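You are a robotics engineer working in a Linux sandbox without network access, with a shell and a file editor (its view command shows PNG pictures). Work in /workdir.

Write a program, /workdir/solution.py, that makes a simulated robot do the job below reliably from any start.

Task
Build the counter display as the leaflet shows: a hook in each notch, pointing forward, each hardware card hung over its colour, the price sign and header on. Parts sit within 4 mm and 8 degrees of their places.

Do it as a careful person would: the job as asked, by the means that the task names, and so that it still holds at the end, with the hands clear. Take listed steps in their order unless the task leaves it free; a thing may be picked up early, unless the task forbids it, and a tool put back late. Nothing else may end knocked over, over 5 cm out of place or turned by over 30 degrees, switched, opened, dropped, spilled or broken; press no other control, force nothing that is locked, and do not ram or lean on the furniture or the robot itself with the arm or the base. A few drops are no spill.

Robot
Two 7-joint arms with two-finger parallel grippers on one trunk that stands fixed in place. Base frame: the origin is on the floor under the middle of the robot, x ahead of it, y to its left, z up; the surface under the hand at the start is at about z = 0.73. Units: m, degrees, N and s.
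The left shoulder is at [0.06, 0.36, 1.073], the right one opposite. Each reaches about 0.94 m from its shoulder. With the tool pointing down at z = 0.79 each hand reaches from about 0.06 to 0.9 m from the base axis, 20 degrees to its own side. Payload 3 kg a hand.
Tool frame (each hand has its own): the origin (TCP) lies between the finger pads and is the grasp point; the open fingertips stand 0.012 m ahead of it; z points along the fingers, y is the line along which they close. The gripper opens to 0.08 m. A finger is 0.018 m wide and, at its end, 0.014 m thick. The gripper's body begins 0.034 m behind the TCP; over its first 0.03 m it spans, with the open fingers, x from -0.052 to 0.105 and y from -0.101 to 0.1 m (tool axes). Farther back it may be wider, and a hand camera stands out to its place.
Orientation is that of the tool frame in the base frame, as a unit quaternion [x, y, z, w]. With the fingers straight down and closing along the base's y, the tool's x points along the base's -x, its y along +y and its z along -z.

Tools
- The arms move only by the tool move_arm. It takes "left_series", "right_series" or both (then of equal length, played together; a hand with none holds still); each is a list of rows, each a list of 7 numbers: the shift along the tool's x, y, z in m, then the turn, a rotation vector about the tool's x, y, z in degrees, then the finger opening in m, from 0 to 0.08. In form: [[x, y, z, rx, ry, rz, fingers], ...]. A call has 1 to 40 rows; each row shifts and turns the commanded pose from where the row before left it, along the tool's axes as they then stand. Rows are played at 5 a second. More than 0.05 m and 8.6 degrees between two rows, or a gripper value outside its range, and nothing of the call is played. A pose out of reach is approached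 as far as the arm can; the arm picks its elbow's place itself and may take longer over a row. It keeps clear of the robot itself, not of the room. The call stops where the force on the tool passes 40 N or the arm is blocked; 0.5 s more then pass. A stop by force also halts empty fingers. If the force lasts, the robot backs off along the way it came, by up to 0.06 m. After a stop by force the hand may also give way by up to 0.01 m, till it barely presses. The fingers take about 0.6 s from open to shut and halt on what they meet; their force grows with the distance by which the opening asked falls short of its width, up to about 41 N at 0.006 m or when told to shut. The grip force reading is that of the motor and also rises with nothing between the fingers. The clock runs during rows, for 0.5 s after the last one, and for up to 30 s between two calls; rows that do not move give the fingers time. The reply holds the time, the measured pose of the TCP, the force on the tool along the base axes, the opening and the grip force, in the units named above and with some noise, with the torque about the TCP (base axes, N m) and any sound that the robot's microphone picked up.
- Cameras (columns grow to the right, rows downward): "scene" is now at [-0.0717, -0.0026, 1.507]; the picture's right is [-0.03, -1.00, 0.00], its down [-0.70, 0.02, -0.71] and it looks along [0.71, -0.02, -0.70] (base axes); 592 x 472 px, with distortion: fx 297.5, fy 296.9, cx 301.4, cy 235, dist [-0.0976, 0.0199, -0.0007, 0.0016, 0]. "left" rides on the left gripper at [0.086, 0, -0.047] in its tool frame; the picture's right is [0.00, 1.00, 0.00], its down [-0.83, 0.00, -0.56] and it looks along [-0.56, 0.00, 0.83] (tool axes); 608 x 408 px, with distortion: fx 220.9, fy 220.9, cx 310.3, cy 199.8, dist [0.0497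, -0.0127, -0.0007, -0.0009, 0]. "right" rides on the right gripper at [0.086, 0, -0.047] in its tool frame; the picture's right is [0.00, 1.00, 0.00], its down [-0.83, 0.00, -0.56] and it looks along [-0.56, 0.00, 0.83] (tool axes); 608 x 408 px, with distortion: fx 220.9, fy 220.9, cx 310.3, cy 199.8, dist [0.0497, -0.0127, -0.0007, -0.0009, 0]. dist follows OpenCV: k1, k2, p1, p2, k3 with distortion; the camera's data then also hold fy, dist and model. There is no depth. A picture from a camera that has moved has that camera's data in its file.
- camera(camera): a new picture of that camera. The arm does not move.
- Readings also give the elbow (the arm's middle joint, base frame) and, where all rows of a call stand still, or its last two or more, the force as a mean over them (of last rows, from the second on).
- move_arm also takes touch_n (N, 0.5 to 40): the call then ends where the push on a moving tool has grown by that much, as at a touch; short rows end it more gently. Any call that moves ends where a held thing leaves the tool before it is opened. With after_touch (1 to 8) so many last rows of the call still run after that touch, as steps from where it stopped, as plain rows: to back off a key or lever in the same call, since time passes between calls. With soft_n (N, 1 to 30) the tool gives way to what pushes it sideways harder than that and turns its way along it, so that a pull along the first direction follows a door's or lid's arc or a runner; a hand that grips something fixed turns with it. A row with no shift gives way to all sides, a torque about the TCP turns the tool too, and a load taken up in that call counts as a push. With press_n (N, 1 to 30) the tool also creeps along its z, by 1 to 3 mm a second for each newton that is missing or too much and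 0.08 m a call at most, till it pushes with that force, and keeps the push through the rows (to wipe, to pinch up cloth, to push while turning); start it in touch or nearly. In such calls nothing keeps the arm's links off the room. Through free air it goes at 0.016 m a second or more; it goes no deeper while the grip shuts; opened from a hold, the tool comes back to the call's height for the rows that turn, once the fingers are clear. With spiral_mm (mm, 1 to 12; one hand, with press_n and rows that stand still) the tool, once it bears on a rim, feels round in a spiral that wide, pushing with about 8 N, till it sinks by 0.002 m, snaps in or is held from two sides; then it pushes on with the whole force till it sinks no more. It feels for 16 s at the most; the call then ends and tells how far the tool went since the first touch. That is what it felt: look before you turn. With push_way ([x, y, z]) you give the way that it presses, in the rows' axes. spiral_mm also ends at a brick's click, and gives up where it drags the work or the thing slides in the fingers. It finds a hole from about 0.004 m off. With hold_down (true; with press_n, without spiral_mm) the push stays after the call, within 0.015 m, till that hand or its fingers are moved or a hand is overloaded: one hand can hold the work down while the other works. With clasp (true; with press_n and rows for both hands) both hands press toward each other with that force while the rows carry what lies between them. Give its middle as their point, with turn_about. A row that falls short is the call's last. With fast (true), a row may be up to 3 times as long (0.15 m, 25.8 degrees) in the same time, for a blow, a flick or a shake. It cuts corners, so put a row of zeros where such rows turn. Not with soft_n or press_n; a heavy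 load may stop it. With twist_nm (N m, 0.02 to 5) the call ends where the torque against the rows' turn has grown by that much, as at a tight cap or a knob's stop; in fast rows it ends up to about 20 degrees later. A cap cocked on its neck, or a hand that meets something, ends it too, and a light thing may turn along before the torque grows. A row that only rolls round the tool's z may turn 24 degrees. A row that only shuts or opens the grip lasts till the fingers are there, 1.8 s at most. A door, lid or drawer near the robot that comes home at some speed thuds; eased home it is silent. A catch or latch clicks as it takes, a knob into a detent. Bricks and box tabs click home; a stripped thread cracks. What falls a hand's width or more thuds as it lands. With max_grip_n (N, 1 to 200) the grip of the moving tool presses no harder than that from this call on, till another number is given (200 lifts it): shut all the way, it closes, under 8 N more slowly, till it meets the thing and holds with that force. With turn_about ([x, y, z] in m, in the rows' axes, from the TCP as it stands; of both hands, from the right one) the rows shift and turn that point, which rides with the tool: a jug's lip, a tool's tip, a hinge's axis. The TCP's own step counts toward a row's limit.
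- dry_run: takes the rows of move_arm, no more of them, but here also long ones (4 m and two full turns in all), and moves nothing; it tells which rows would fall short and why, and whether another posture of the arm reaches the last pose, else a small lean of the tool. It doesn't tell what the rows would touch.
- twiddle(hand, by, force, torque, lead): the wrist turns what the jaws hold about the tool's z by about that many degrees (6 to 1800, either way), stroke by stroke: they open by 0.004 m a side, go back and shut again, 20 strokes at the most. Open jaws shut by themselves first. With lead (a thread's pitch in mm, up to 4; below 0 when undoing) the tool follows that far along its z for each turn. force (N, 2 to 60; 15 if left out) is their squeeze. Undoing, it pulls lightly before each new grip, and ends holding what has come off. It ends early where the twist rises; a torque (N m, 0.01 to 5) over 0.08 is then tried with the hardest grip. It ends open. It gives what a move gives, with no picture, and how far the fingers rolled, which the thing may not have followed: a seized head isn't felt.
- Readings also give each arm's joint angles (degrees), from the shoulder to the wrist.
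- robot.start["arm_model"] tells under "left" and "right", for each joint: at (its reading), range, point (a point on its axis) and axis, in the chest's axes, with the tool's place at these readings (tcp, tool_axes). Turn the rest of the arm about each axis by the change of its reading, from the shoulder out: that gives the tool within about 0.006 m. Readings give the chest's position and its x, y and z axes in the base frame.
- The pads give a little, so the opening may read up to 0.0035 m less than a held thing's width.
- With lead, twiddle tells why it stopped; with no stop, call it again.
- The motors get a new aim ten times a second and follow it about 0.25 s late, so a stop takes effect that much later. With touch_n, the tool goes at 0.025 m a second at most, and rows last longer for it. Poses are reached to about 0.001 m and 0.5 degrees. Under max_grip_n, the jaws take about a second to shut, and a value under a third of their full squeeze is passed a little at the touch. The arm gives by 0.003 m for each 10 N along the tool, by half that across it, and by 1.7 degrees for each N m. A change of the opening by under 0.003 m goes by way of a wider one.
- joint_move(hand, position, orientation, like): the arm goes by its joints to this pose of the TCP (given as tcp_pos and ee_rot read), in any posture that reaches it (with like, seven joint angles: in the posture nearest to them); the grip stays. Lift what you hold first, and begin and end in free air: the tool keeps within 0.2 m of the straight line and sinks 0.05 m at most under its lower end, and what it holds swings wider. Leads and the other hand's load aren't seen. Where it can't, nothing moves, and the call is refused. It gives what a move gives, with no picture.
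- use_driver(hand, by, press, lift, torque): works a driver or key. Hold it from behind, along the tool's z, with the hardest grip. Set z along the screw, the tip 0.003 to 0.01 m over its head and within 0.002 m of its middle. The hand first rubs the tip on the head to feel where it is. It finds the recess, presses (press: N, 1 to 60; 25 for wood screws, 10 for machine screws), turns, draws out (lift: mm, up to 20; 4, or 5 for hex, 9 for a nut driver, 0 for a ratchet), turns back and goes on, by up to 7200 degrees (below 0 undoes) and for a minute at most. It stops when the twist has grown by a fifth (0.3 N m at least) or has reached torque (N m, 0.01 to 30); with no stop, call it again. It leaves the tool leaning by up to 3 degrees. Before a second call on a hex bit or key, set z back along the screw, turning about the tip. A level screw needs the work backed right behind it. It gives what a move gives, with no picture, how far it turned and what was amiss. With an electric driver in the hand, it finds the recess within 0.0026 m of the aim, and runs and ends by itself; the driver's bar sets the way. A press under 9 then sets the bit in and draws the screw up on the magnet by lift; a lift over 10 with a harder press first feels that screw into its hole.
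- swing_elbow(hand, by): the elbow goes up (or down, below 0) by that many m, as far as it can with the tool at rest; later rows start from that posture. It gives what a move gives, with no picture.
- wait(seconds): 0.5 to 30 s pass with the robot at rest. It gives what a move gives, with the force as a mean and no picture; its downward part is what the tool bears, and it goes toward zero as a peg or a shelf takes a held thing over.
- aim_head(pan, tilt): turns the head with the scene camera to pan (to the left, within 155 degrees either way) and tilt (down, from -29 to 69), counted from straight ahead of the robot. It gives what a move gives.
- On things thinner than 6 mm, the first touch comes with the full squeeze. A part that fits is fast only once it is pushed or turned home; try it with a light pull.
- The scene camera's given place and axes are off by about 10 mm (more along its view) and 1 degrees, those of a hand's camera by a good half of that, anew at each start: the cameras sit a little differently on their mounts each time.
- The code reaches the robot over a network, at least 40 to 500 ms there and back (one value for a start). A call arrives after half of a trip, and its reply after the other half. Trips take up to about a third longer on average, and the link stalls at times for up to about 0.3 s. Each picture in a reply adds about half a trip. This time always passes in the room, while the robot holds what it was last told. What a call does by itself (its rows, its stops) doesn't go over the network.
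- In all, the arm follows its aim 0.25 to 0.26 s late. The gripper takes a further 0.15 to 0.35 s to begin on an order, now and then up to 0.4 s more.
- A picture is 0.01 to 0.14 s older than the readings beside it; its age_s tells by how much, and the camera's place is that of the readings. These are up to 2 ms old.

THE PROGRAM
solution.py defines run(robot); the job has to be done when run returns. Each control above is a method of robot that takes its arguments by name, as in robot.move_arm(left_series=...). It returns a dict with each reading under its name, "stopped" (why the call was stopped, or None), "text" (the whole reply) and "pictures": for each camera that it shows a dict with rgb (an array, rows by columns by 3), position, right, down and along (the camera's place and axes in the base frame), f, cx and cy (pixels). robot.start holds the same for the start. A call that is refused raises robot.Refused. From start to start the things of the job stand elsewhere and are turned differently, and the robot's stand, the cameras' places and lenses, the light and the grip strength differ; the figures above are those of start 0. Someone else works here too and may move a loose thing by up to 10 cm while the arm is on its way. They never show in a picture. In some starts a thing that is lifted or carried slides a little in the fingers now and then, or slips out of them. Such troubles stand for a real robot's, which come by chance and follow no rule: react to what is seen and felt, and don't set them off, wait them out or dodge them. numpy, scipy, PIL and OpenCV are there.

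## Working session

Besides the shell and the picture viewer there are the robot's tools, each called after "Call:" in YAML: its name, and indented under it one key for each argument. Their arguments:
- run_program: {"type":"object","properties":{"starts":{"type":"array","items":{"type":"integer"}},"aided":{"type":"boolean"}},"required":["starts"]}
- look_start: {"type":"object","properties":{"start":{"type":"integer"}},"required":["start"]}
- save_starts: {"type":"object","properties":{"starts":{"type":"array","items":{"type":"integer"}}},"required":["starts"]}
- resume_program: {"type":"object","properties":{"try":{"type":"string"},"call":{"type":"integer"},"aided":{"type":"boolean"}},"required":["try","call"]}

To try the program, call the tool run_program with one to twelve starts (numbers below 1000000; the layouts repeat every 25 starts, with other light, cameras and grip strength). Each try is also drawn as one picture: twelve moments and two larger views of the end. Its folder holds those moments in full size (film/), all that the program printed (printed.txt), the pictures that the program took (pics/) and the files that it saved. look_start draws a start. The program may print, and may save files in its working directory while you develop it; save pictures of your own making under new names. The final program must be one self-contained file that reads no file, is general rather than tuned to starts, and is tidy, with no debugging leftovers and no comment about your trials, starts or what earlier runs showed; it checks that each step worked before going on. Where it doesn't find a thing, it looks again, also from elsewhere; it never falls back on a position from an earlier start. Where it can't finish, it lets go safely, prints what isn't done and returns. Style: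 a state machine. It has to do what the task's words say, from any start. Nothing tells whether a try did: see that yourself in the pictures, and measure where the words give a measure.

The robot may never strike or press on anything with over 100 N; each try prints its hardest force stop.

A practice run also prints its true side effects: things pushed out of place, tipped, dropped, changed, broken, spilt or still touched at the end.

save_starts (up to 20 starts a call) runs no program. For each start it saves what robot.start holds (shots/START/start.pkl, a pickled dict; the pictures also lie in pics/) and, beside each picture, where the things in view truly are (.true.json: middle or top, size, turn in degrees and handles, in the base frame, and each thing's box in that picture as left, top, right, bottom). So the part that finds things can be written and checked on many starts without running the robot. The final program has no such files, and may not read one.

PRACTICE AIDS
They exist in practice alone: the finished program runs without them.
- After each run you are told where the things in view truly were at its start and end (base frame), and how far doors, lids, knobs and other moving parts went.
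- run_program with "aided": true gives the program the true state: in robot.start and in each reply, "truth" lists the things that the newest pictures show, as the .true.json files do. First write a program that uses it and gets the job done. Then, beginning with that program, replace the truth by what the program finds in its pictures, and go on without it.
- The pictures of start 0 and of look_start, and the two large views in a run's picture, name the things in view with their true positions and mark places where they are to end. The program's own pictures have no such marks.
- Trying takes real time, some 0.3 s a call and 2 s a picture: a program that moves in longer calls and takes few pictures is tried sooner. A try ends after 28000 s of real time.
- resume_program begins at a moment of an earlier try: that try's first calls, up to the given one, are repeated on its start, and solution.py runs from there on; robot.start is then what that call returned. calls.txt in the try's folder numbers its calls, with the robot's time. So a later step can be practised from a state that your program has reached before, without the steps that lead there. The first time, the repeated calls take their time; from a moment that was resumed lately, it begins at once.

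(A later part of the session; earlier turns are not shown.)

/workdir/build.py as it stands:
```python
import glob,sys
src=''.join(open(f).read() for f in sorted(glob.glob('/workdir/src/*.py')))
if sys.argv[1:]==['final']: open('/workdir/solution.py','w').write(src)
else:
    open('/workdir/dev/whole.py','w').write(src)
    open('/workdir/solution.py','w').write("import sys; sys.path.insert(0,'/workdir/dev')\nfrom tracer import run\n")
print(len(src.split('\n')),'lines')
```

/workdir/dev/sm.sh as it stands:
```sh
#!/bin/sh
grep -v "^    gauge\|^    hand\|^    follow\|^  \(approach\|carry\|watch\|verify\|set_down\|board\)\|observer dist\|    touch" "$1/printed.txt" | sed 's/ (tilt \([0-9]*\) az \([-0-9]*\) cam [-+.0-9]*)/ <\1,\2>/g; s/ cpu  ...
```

```bash
cd /workdir; for s in 109 110 112 114; do echo == $s; grep -n -i -B6 -A4 "trouble" runs/016_start$s/printed.txt | cut -c1-220 | head -60; done
```

```text
== 109
406-    gauge 4v seat [ 3.1  0.6 -1.7  0.9 -6.1  0.1] part-seat [-2.2 -0.5 -0.4 -0.8  4.7  0.3] d 0.4 err [0.1 0.6 0.9] (yaw 90.0 tilt 2)
407-    gauge 4v seat [ 2.8 -0.3 -1.5 -0.2 -5.9 -0.2] part-seat [-2.3 -0.1 -0.4 -0.6  4.2  0.6] d 0.4 err [0.5 0.2 1.1] (yaw 90.0 tilt 2)
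408-    gauge 4v seat [ 1.7  1.7 -0.4  1.2 -5.2 -0.8] part-seat [-2.5 -1.6 -1.4 -3.   3.1 -0.6] d 0.4 err [ 0.1 -0.3  2.2] (yaw 88.0 tilt 2)
409-    gauge 4v seat [ 4.8  1.3 -2.5  1.5 -7.7  0.9] part-seat [-4.6 -0.3  0.9 -3.7  5.7  0.8] d 0.4 err [ 0.7 -0.5  2.1] (yaw 92.0 tilt 3)
410-  finish #809 t=1403
411-The display is built.
412:end t=1409 real 2087 cpu 181 mem 405 calls 810 pics 252 troubles 1
== 110
338-    gauge 4v seat [ 4.3 -0.5 -1.8  0.  -7.5 -0.5] part-seat [-4.2  0.   0.4 -1.7  6.4 -1.2] d 0.4 err [-1.1  0.9  1.9] (yaw -92.0 tilt 2)
339-    gauge 4v seat [ 4.2 -1.5 -1.7 -1.8 -7.3 -0.6] part-seat [-4.   1.1  0.6  1.5  6.3 -1.4] d 0.4 err [-1.1  0.9  2.2] (yaw 88.0 tilt 1)
340-    gauge 4v seat [ 4.8  1.4 -2.3  2.1 -8.   0.3] part-seat [-5.3 -1.7  1.4 -1.9  7.3 -1. ] d 0.4 err [-1.   0.9  2.1] (yaw 90.0 tilt 1)
341-    gauge 4v seat [ 4.5 -0.1 -2.   0.7 -7.8  0.1] part-seat [-4.7 -0.4  0.9 -0.4  6.9  0.2] d 0.4 err [-0.8  0.8  2.1] (yaw 90.0 tilt 1)
342-  finish #702 t=1100
343-The display is built.
344:end t=1108 real 1773 cpu 230 mem 378 calls 704 pics 222 troubles 1
== 112
378-    gauge 4v seat [ 2.5 -0.5  0.   0.8 -4.3 -0.1] part-seat [-3.1 -0.8 -1.8 -0.4  3.  -0.9] d 0.4 err [-0.3 -0.9  2.2] (yaw 89.0 tilt 2)
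379-    gauge 4v seat [ 4.2 -0.9 -2.   0.5 -6.7  0. ] part-seat [-2.4 -1.1  0.1  3.8  5.8  0.1] d 0.4 err [-1.2 -0.6  1.1] (yaw 91.0 tilt 5)
380-    gauge 4v seat [ 4.2  1.6 -1.6  2.8 -6.8  0.7] part-seat [-3.2 -1.7  0.1 -3.1  5.5 -0.8] d 0.4 err [-0.2 -0.7  1.3] (yaw 90.0 tilt 2)
381-    gauge 4v seat [ 4.5 -1.3 -1.3 -0.1 -7.6  0.2] part-seat [-3.7  0.2 -0.3  0.3  6.4 -0.7] d 0.5 err [-0.6 -0.8  1.3] (yaw 90.0 tilt 2)
382-  finish #807 t=1280
383-The display is built.
384:end t=1286 real 1939 cpu 175 mem 378 calls 808 pics 249 troubles 2
== 114
404-    gauge 4v seat [ 4.4  0.1 -3.   0.6 -8.  -0.4] part-seat [-3.8 -0.8  1.2  0.2  6.7  0. ] d 0.5 err [ 0.2 -0.4  0.4] (yaw 90.0 tilt 1)
405-    gauge 4v seat [ 2.   1.1 -1.3  1.1 -4.9  0.5] part-seat [-3.5 -0.9 -0.6 -1.2  4.4 -0.6] d 0.5 err [-0.6 -0.6  1.6] (yaw 90.0 tilt 1)
406-    gauge 4v seat [ 3.8  0.4 -2.7 -0.2 -7.4  0.2] part-seat [-4.3  0.4  0.8  2.2  5.5  2.3] d 0.5 err [ 0.2 -0.   1.4] (yaw 91.0 tilt 2)
407-    gauge 4v seat [ 3.3 -0.  -2.1  0.  -6.7 -0.4] part-seat [-3.6 -0.2  0.7 -0.6  5.9 -0.6] d 0.5 err [-0.5 -1.   1. ] (yaw 89.0 tilt 1)
408-  finish #791 t=1416
409-The display is built.
410:end t=1424 real 2101 cpu 212 mem 433 calls 793 pics 250 troubles 2
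```

```bash
cd /workdir; for s in 109 110 112 114; do echo == $s; sh dev/sm.sh runs/016_start$s 200 | grep -n -B3 -A4 "recover" | head -40; done; ls runs/016_start109
```

```text
== 109
22-LEG hook over yellow: hook[-43 329  12] w16 left <30,158> -> hook over yellow <29,-0> real 1225
23-   ! call 439 move_arm stopped in row 13 (left hand): the held thing left the tool; the commanded pose is now the measured  []
24-lift: the hook has slipped out of the left hand
25:  recover #439 t=783
26-  search #440 t=786
27-LEG hook over yellow: hook[-33 326  12] w16 left <30,157> -> hook over yellow <29,-0> real 1263
28-  RE-ROUTE hook over yellow: hook[-30 325  63] w16 left <29,158> -> [-75. 250.  12.] <32,-120> real 1287
29-LEG hook over yellow: hook[-73 248  12] w21 right <30,-30> -> hook over yellow <30,91> real 1327
== 110
13-LEG hook over blue: hook[-59 286  12] w16 left <30,38> -> hook over blue <31,-0> real 855
14-LEG hook over yellow: hook[-60 495   3] w21 left <30,150> -> hook over yellow <30,-90> real 948
15-grip: the hook is not free to be taken
16:  recover #317 t=540
17-LEG hook over yellow: hook[-59 493   2] w16 left <15,-120> -> hook over yellow <15,-0> real 978
18-  RE-ROUTE hook over yellow: hook[-58 493  55] w16 left <13,-119> -> [-150.  300.   12.] <17,-90> real 999
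19-LEG hook over yellow: hook[-151  300   12] w21 right <30,0> -> hook over yellow <30,90> real 1013
20-LEG hook over red: hook[ 90 371  12] w16 left <30,-15> -> hook over red <30,0> real 1096
== 112
20-LEG blue card: blue card[ 163 -252    8] w46 right <15,30> -> [-75. 175.   7.] <15,60> real 1489
21-   ! call 618 move_arm stopped in row 13 (right hand): the held thing left the tool; the commanded pose is now the measured []
22-lift: the blue card has slipped out of the right hand
23:  recover #618 t=970
24-  search #619 t=972
25-LEG blue card: blue card[ 153 -260    8] w46 right <30,35> -> [-75. 175.   7.] <30,60> real 1524
26-LEG blue card: blue card[-75 175   8] w31 left <15,-120> -> blue card <76,2> real 1571
27-LEG green card: green card[ -90 -226    8] w46 right <0,-43> -> green card <91,-2> real 1648
28-   ! call 705 joint_move stopped (right hand): the held thing left the tool; the commanded pose is now the measured one []
29-carry: the green card has slipped out of the right hand
30:  recover #705 t=1110
31-  search #706 t=1113
32-LEG green card: green card[ -68 -316   11] w31 right <13,59> -> green card <76,-2> real 1708
33-LEG header: header[-189  -19   23] w6 right <15,-88> -> header <15,90> real 1789
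34-  true_up #789 t=1240
== 114
11-LEG crossbar: crossbar[-61   0  21] w24 right <30,91> -> crossbar <30,90> real 681
12-   ! call 204 move_arm stopped in row 13 (right hand): the held thing left the tool; the commanded pose is now the measured []
13-lift: the crossbar has slipped out of the right hand
14:  recover #204 t=417
15-  search #205 t=420
16-LEG crossbar: crossbar[-60  -2  21] w24 right <30,89> -> crossbar <30,90> real 720
17-   ! slow joint_move #226 dq 9 extra 1.4 cpu 0.7 w 24
18-   ! slow joint_move #233 dq 64 extra 1.5 cpu 1.8 w 26
--
30-LEG hook over red: hook[-63 398  12] w16 left <30,167> -> hook over red <30,-1> real 1199
31-   ! slow joint_move #414 dq 93 extra 1.6 cpu 0.5 w 29
32-approach: the hook is not where it was
33:  recover #418 t=778
34-LEG hook over red: hook[-97 329  12] w16 left <30,-151> -> hook over red <30,-1> real 1238
35-  RE-ROUTE hook over red: hook[-96 331  62] w16 left <30,-151> -> [-60. 275.  12.] <30,-30> real 1262
36-LEG hook over red: hook[-59 274  12] w21 right <30,60> -> hook over red <30,89> real 1281
37-LEG red card: red card[  27 -375    8] w46 right <15,-103> -> red card <76,0> real 1382
calls.txt
case0065_follow_red_card.pk
case0067_follow_red_card.pk
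case0075_hand_red_card.pk
case0081_hand_red_card.pk
case0086_follow_red_card.pk
case0090_follow_post.pk
case0092_follow_post.pk
case0100_hand_post.pk
case0103_hand_post.pk
case0112_hand_post.pk
case0116_hand_post.pk
case0120_hand_post.pk
case0124_hand_post.pk
case0130_hand_post.pk
case0136_hand_post.pk
case0140_follow_post.pk
case0144_follow_post.pk
case0146_follow_post.pk
case0154_hand_post.pk
case0156_hand_post.pk
case0160_hand_post.pk
case0166_hand_post.pk
case0172_hand_post.pk
case0176_follow_post.pk
case0182_follow_price_sign.pk
case0184_follow_price_sign.pk
case0192_hand_price_sign.pk
case0195_hand_price_sign.pk
case0198_hand_price_sign.pk
case0204_hand_price_sign.pk
case0210_hand_price_sign.pk
case0214_follow_price_sign.pk
case0219_follow_crossbar.pk
case0221_follow_crossbar.pk
case0229_hand_crossbar.pk
case0232_hand_crossbar.pk
case0235_hand_crossbar.pk
case0241_hand_crossbar.pk
case0247_hand_crossbar.pk
case0253_follow_crossbar.pk
case0258_follow_hook.pk
case0260_follow_hook.pk
case0268_hand_hook.pk
case0271_hand_hook.pk
case0276_hand_hook.pk
case0281_follow_hook.pk
case0283_follow_hook.pk
case0285_follow_hook.pk
case0293_hand_hook.pk
case0296_hand_hook.pk
case0299_hand_hook.pk
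case0302_hand_hook.pk
case0308_hand_hook.pk
case0314_hand_hook.pk
case0318_follow_hook.pk
case0324_follow_hook.pk
case0326_follow_hook.pk
case0328_follow_hook.pk
case0336_hand_hook.pk
case0339_hand_hook.pk
case0342_hand_hook.pk
case0345_hand_hook.pk
case0348_hand_hook.pk
case0354_hand_hook.pk
case0358_hand_hook.pk
case0362_hand_hook.pk
case0366_hand_hook.pk
case0369_hand_hook.pk
case0372_hand_hook.pk
case0378_hand_hook.pk
case0384_hand_hook.pk
case0388_follow_hook.pk
case0392_follow_hook.pk
case0394_follow_hook.pk
case0402_hand_hook.pk
case0407_hand_hook.pk
case0410_hand_hook.pk
case0416_hand_hook.pk
case0422_hand_hook.pk
case0426_follow_hook.pk
case0430_follow_hook.pk
case0432_follow_hook.pk
case0449_follow_hook.pk
case0451_follow_hook.pk
case0459_hand_hook.pk
case0462_hand_hook.pk
case0466_hand_hook.pk
case0470_hand_hook.pk
case0475_follow_hook.pk
case0479_follow_hook.pk
case0481_follow_hook.pk
case0488_hand_hook.pk
case0495_hand_hook.pk
case0498_hand_hook.pk
case0504_hand_hook.pk
case0510_hand_hook.pk
case0514_follow_hook.pk
case0519_follow_hook.pk
case0521_follow_hook.pk
case0529_hand_hook.pk
case0536_hand_hook.pk
case0541_follow_hook.pk
case0545_follow_hook.pk
case0547_follow_hook.pk
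case0555_hand_hook.pk
case0559_hand_hook.pk
case0562_hand_hook.pk
case0568_hand_hook.pk
case0574_hand_hook.pk
case0578_follow_hook.pk
case0584_follow_red_card.pk
case0586_follow_red_card.pk
case0593_hand_red_card.pk
case0598_hand_red_card.pk
case0601_hand_red_card.pk
case0607_hand_red_card.pk
case0613_hand_red_card.pk
case0618_follow_red_card.pk
case0623_follow_yellow_card.pk
case0625_follow_yellow_card.pk
case0633_hand_yellow_card.pk
case0638_hand_yellow_card.pk
case0641_hand_yellow_card.pk
case0647_hand_yellow_card.pk
case0653_hand_yellow_card.pk
case0658_follow_yellow_card.pk
case0663_follow_blue_card.pk
case0665_follow_blue_card.pk
case0673_hand_blue_card.pk
case0680_hand_blue_card.pk
case0683_hand_blue_card.pk
case0689_hand_blue_card.pk
case0700_hand_blue_card.pk
case0706_hand_blue_card.pk
case0711_follow_blue_card.pk
case0717_follow_green_card.pk
case0719_follow_green_card.pk
case0727_hand_green_card.pk
case0732_hand_green_card.pk
case0735_hand_green_card.pk
case0741_hand_green_card.pk
case0747_hand_green_card.pk
case0752_follow_green_card.pk
case0756_follow_green_card.pk
case0763_follow_header.pk
case0765_follow_header.pk
case0773_hand_header.pk
case0777_hand_header.pk
case0780_hand_header.pk
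case0786_hand_header.pk
case0792_hand_header.pk
case0798_follow_header.pk
case0809_follow_blue_card.pk
case0809_follow_green_card.pk
case0809_follow_header.pk
case0809_follow_price_sign.pk
case0809_follow_red_card.pk
case0809_follow_yellow_card.pk
film
film.png
img
moves.txt
pics
printed.txt
solution.py
state0000_survey.pk
state0061_approach.pk
state0061_choose.pk
state0067_grip.pk
state0073_lift.pk
state0075_carry.pk
state0075_route.pk
state0081_set_down.pk
state0083_release.pk
state0085_verify.pk
state0086_approach.pk
state0086_choose.pk
state0092_grip.pk
state0098_lift.pk
state0103_carry.pk
state0103_route.pk
state0112_watch.pk
state0116_carry.pk
state0116_route.pk
state0120_watch.pk
state0124_align.pk
state0133_insert.pk
state0136_release.pk
state0138_verify.pk
state0140_approach.pk
state0140_choose.pk
state0146_grip.pk
state0152_lift.pk
state0154_carry.pk
state0154_route.pk
state0156_watch.pk
state0160_align.pk
state0169_insert.pk
state0172_release.pk
state0174_verify.pk
state0176_approach.pk
state0176_choose.pk
state0184_grip.pk
state0190_lift.pk
state0192_carry.pk
state0192_route.pk
state0195_watch.pk
state0198_align.pk
state0207_insert.pk
state0210_release.pk
state0212_verify.pk
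state0214_approach.pk
state0214_choose.pk
state0221_grip.pk
state0227_lift.pk
state0229_carry.pk
state0229_route.pk
state0232_watch.pk
state0235_align.pk
state0244_insert.pk
state0247_true_up.pk
state0249_release.pk
state0251_verify.pk
state0253_approach.pk
state0253_choose.pk
state0260_grip.pk
state0266_lift.pk
state0271_carry.pk
state0271_route.pk
state0276_set_down.pk
state0278_release.pk
state0280_verify.pk
state0281_approach.pk
state0281_choose.pk
state0285_grip.pk
state0291_lift.pk
state0293_carry.pk
state0293_route.pk
state0299_watch.pk
state0302_align.pk
state0311_insert.pk
state0314_release.pk
state0316_verify.pk
state0321_approach.pk
state0321_choose.pk
state0324_approach.pk
state0324_choose.pk
state0328_grip.pk
state0334_lift.pk
state0339_carry.pk
state0339_route.pk
state0345_watch.pk
state0348_align.pk
state0355_carry.pk
state0355_route.pk
state0358_watch.pk
state0362_carry.pk
state0362_route.pk
state0369_watch.pk
state0372_align.pk
state0381_insert.pk
state0384_release.pk
state0386_verify.pk
state0388_approach.pk
state0388_choose.pk
state0394_grip.pk
state0400_lift.pk
state0402_carry.pk
state0402_route.pk
state0407_watch.pk
state0410_align.pk
state0419_insert.pk
state0422_release.pk
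state0424_verify.pk
state0426_approach.pk
state0426_choose.pk
state0432_grip.pk
state0438_lift.pk
state0439_recover.pk
state0440_choose.pk
state0440_search.pk
state0446_approach.pk
state0446_choose.pk
state0451_grip.pk
state0457_lift.pk
state0459_carry.pk
state0459_route.pk
state0466_carry.pk
state0466_route.pk
state0470_set_down.pk
state0472_release.pk
state0474_verify.pk
state0475_approach.pk
state0475_choose.pk
state0481_grip.pk
state0486_lift.pk
state0488_carry.pk
state0488_route.pk
state0495_watch.pk
state0498_align.pk
state0507_insert.pk
state0510_release.pk
state0512_verify.pk
state0514_approach.pk
state0514_choose.pk
state0521_grip.pk
state0527_lift.pk
state0529_carry.pk
state0529_route.pk
state0536_set_down.pk
state0538_release.pk
state0540_verify.pk
state0541_approach.pk
state0541_choose.pk
state0547_grip.pk
state0553_lift.pk
state0555_carry.pk
state0555_route.pk
state0559_watch.pk
state0562_align.pk
state0571_insert.pk
state0574_release.pk
state0576_verify.pk
state0578_approach.pk
state0578_choose.pk
state0586_grip.pk
state0591_lift.pk
state0593_carry.pk
state0593_route.pk
state0598_watch.pk
state0601_align.pk
state0610_insert.pk
state0614_release.pk
state0616_verify.pk
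state0618_approach.pk
state0618_choose.pk
state0625_grip.pk
state0631_lift.pk
state0633_carry.pk
state0633_route.pk
state0638_watch.pk
state0641_align.pk
state0650_insert.pk
state0654_release.pk
state0656_verify.pk
state0658_approach.pk
state0658_choose.pk
state0665_grip.pk
state0671_lift.pk
state0673_carry.pk
state0673_route.pk
state0680_watch.pk
state0683_align.pk
state0692_insert.pk
state0694_align.pk
state0703_insert.pk
state0707_release.pk
state0709_verify.pk
state0711_approach.pk
state0711_choose.pk
state0719_grip.pk
state0725_lift.pk
state0727_carry.pk
state0727_route.pk
state0732_watch.pk
state0735_align.pk
state0744_insert.pk
state0748_release.pk
state0750_verify.pk
state0759_approach.pk
state0759_choose.pk
state0765_grip.pk
state0771_lift.pk
state0773_carry.pk
state0773_route.pk
state0777_watch.pk
state0780_align.pk
state0789_insert.pk
state0792_true_up.pk
state0794_release.pk
state0796_verify.pk
state0798_choose.pk
state0798_inspect.pk
state0809_choose.pk
state0809_finish.pk
whole_used.py
```

View /workdir/runs/016_start112/film.png

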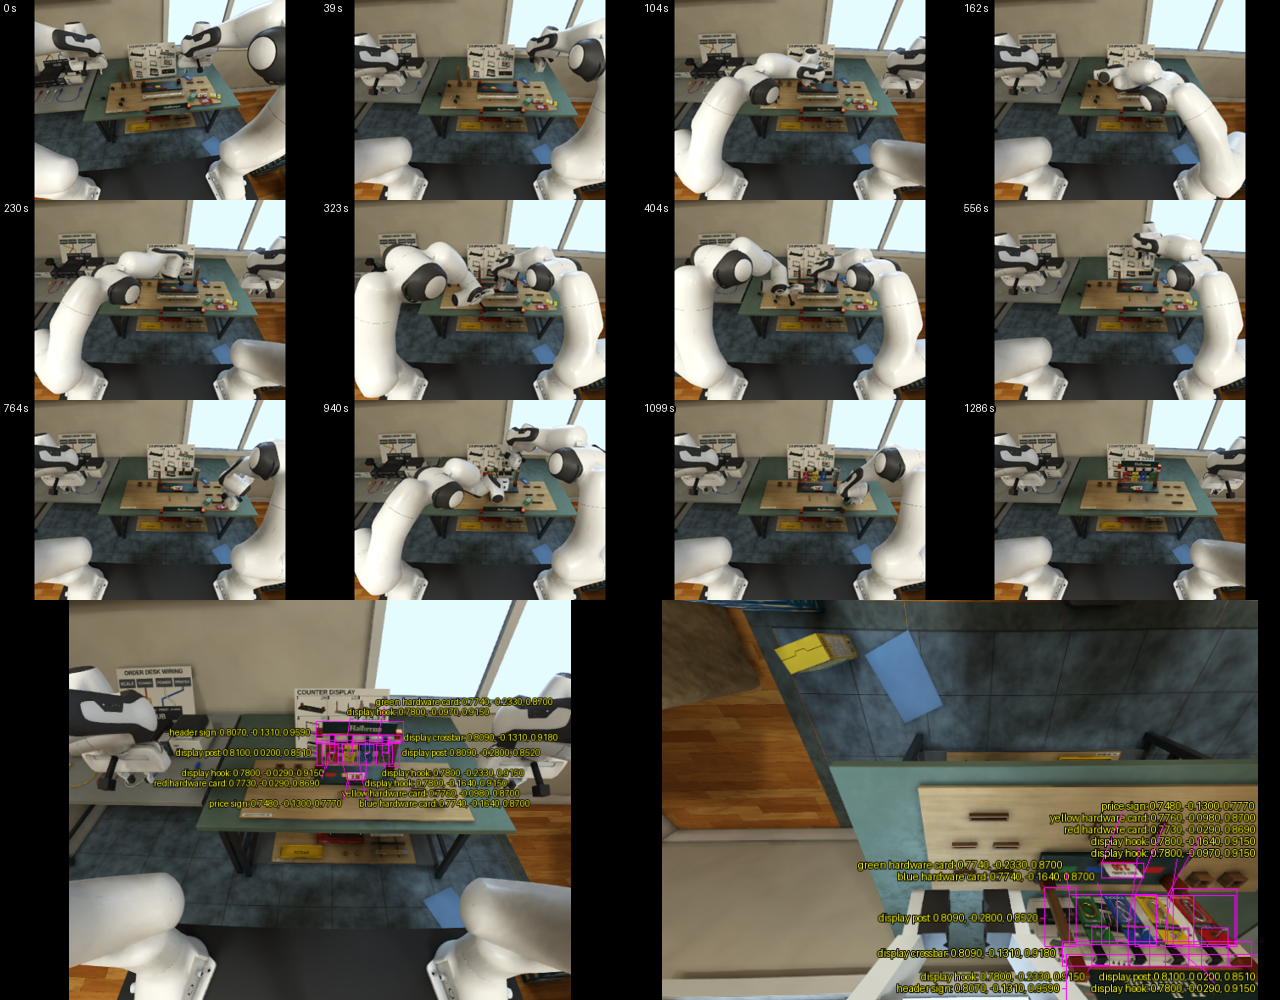

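```bash
cd /workdir; cat dev/opts.json; ls dev/STOP dev/resume.txt; python build.py; cat solution.py; df -h . | tail -1; du -sh runs; free -m
```

```text
{"troubles":14,"seconds":3600}
2751 lines
import sys; sys.path.insert(0,'/workdir/dev')
from tracer import run
/dev/vda        252G  8.2G   73G  11% /
5.0G	runs
               total        used        free      shared  buff/cache   available
Mem:            3984         439        3056          13         759        3545
Swap:              0           0           0ls: cannot access 'dev/STOP': No such file or directory
ls: cannot access 'dev/resume.txt': No such file or directory
```

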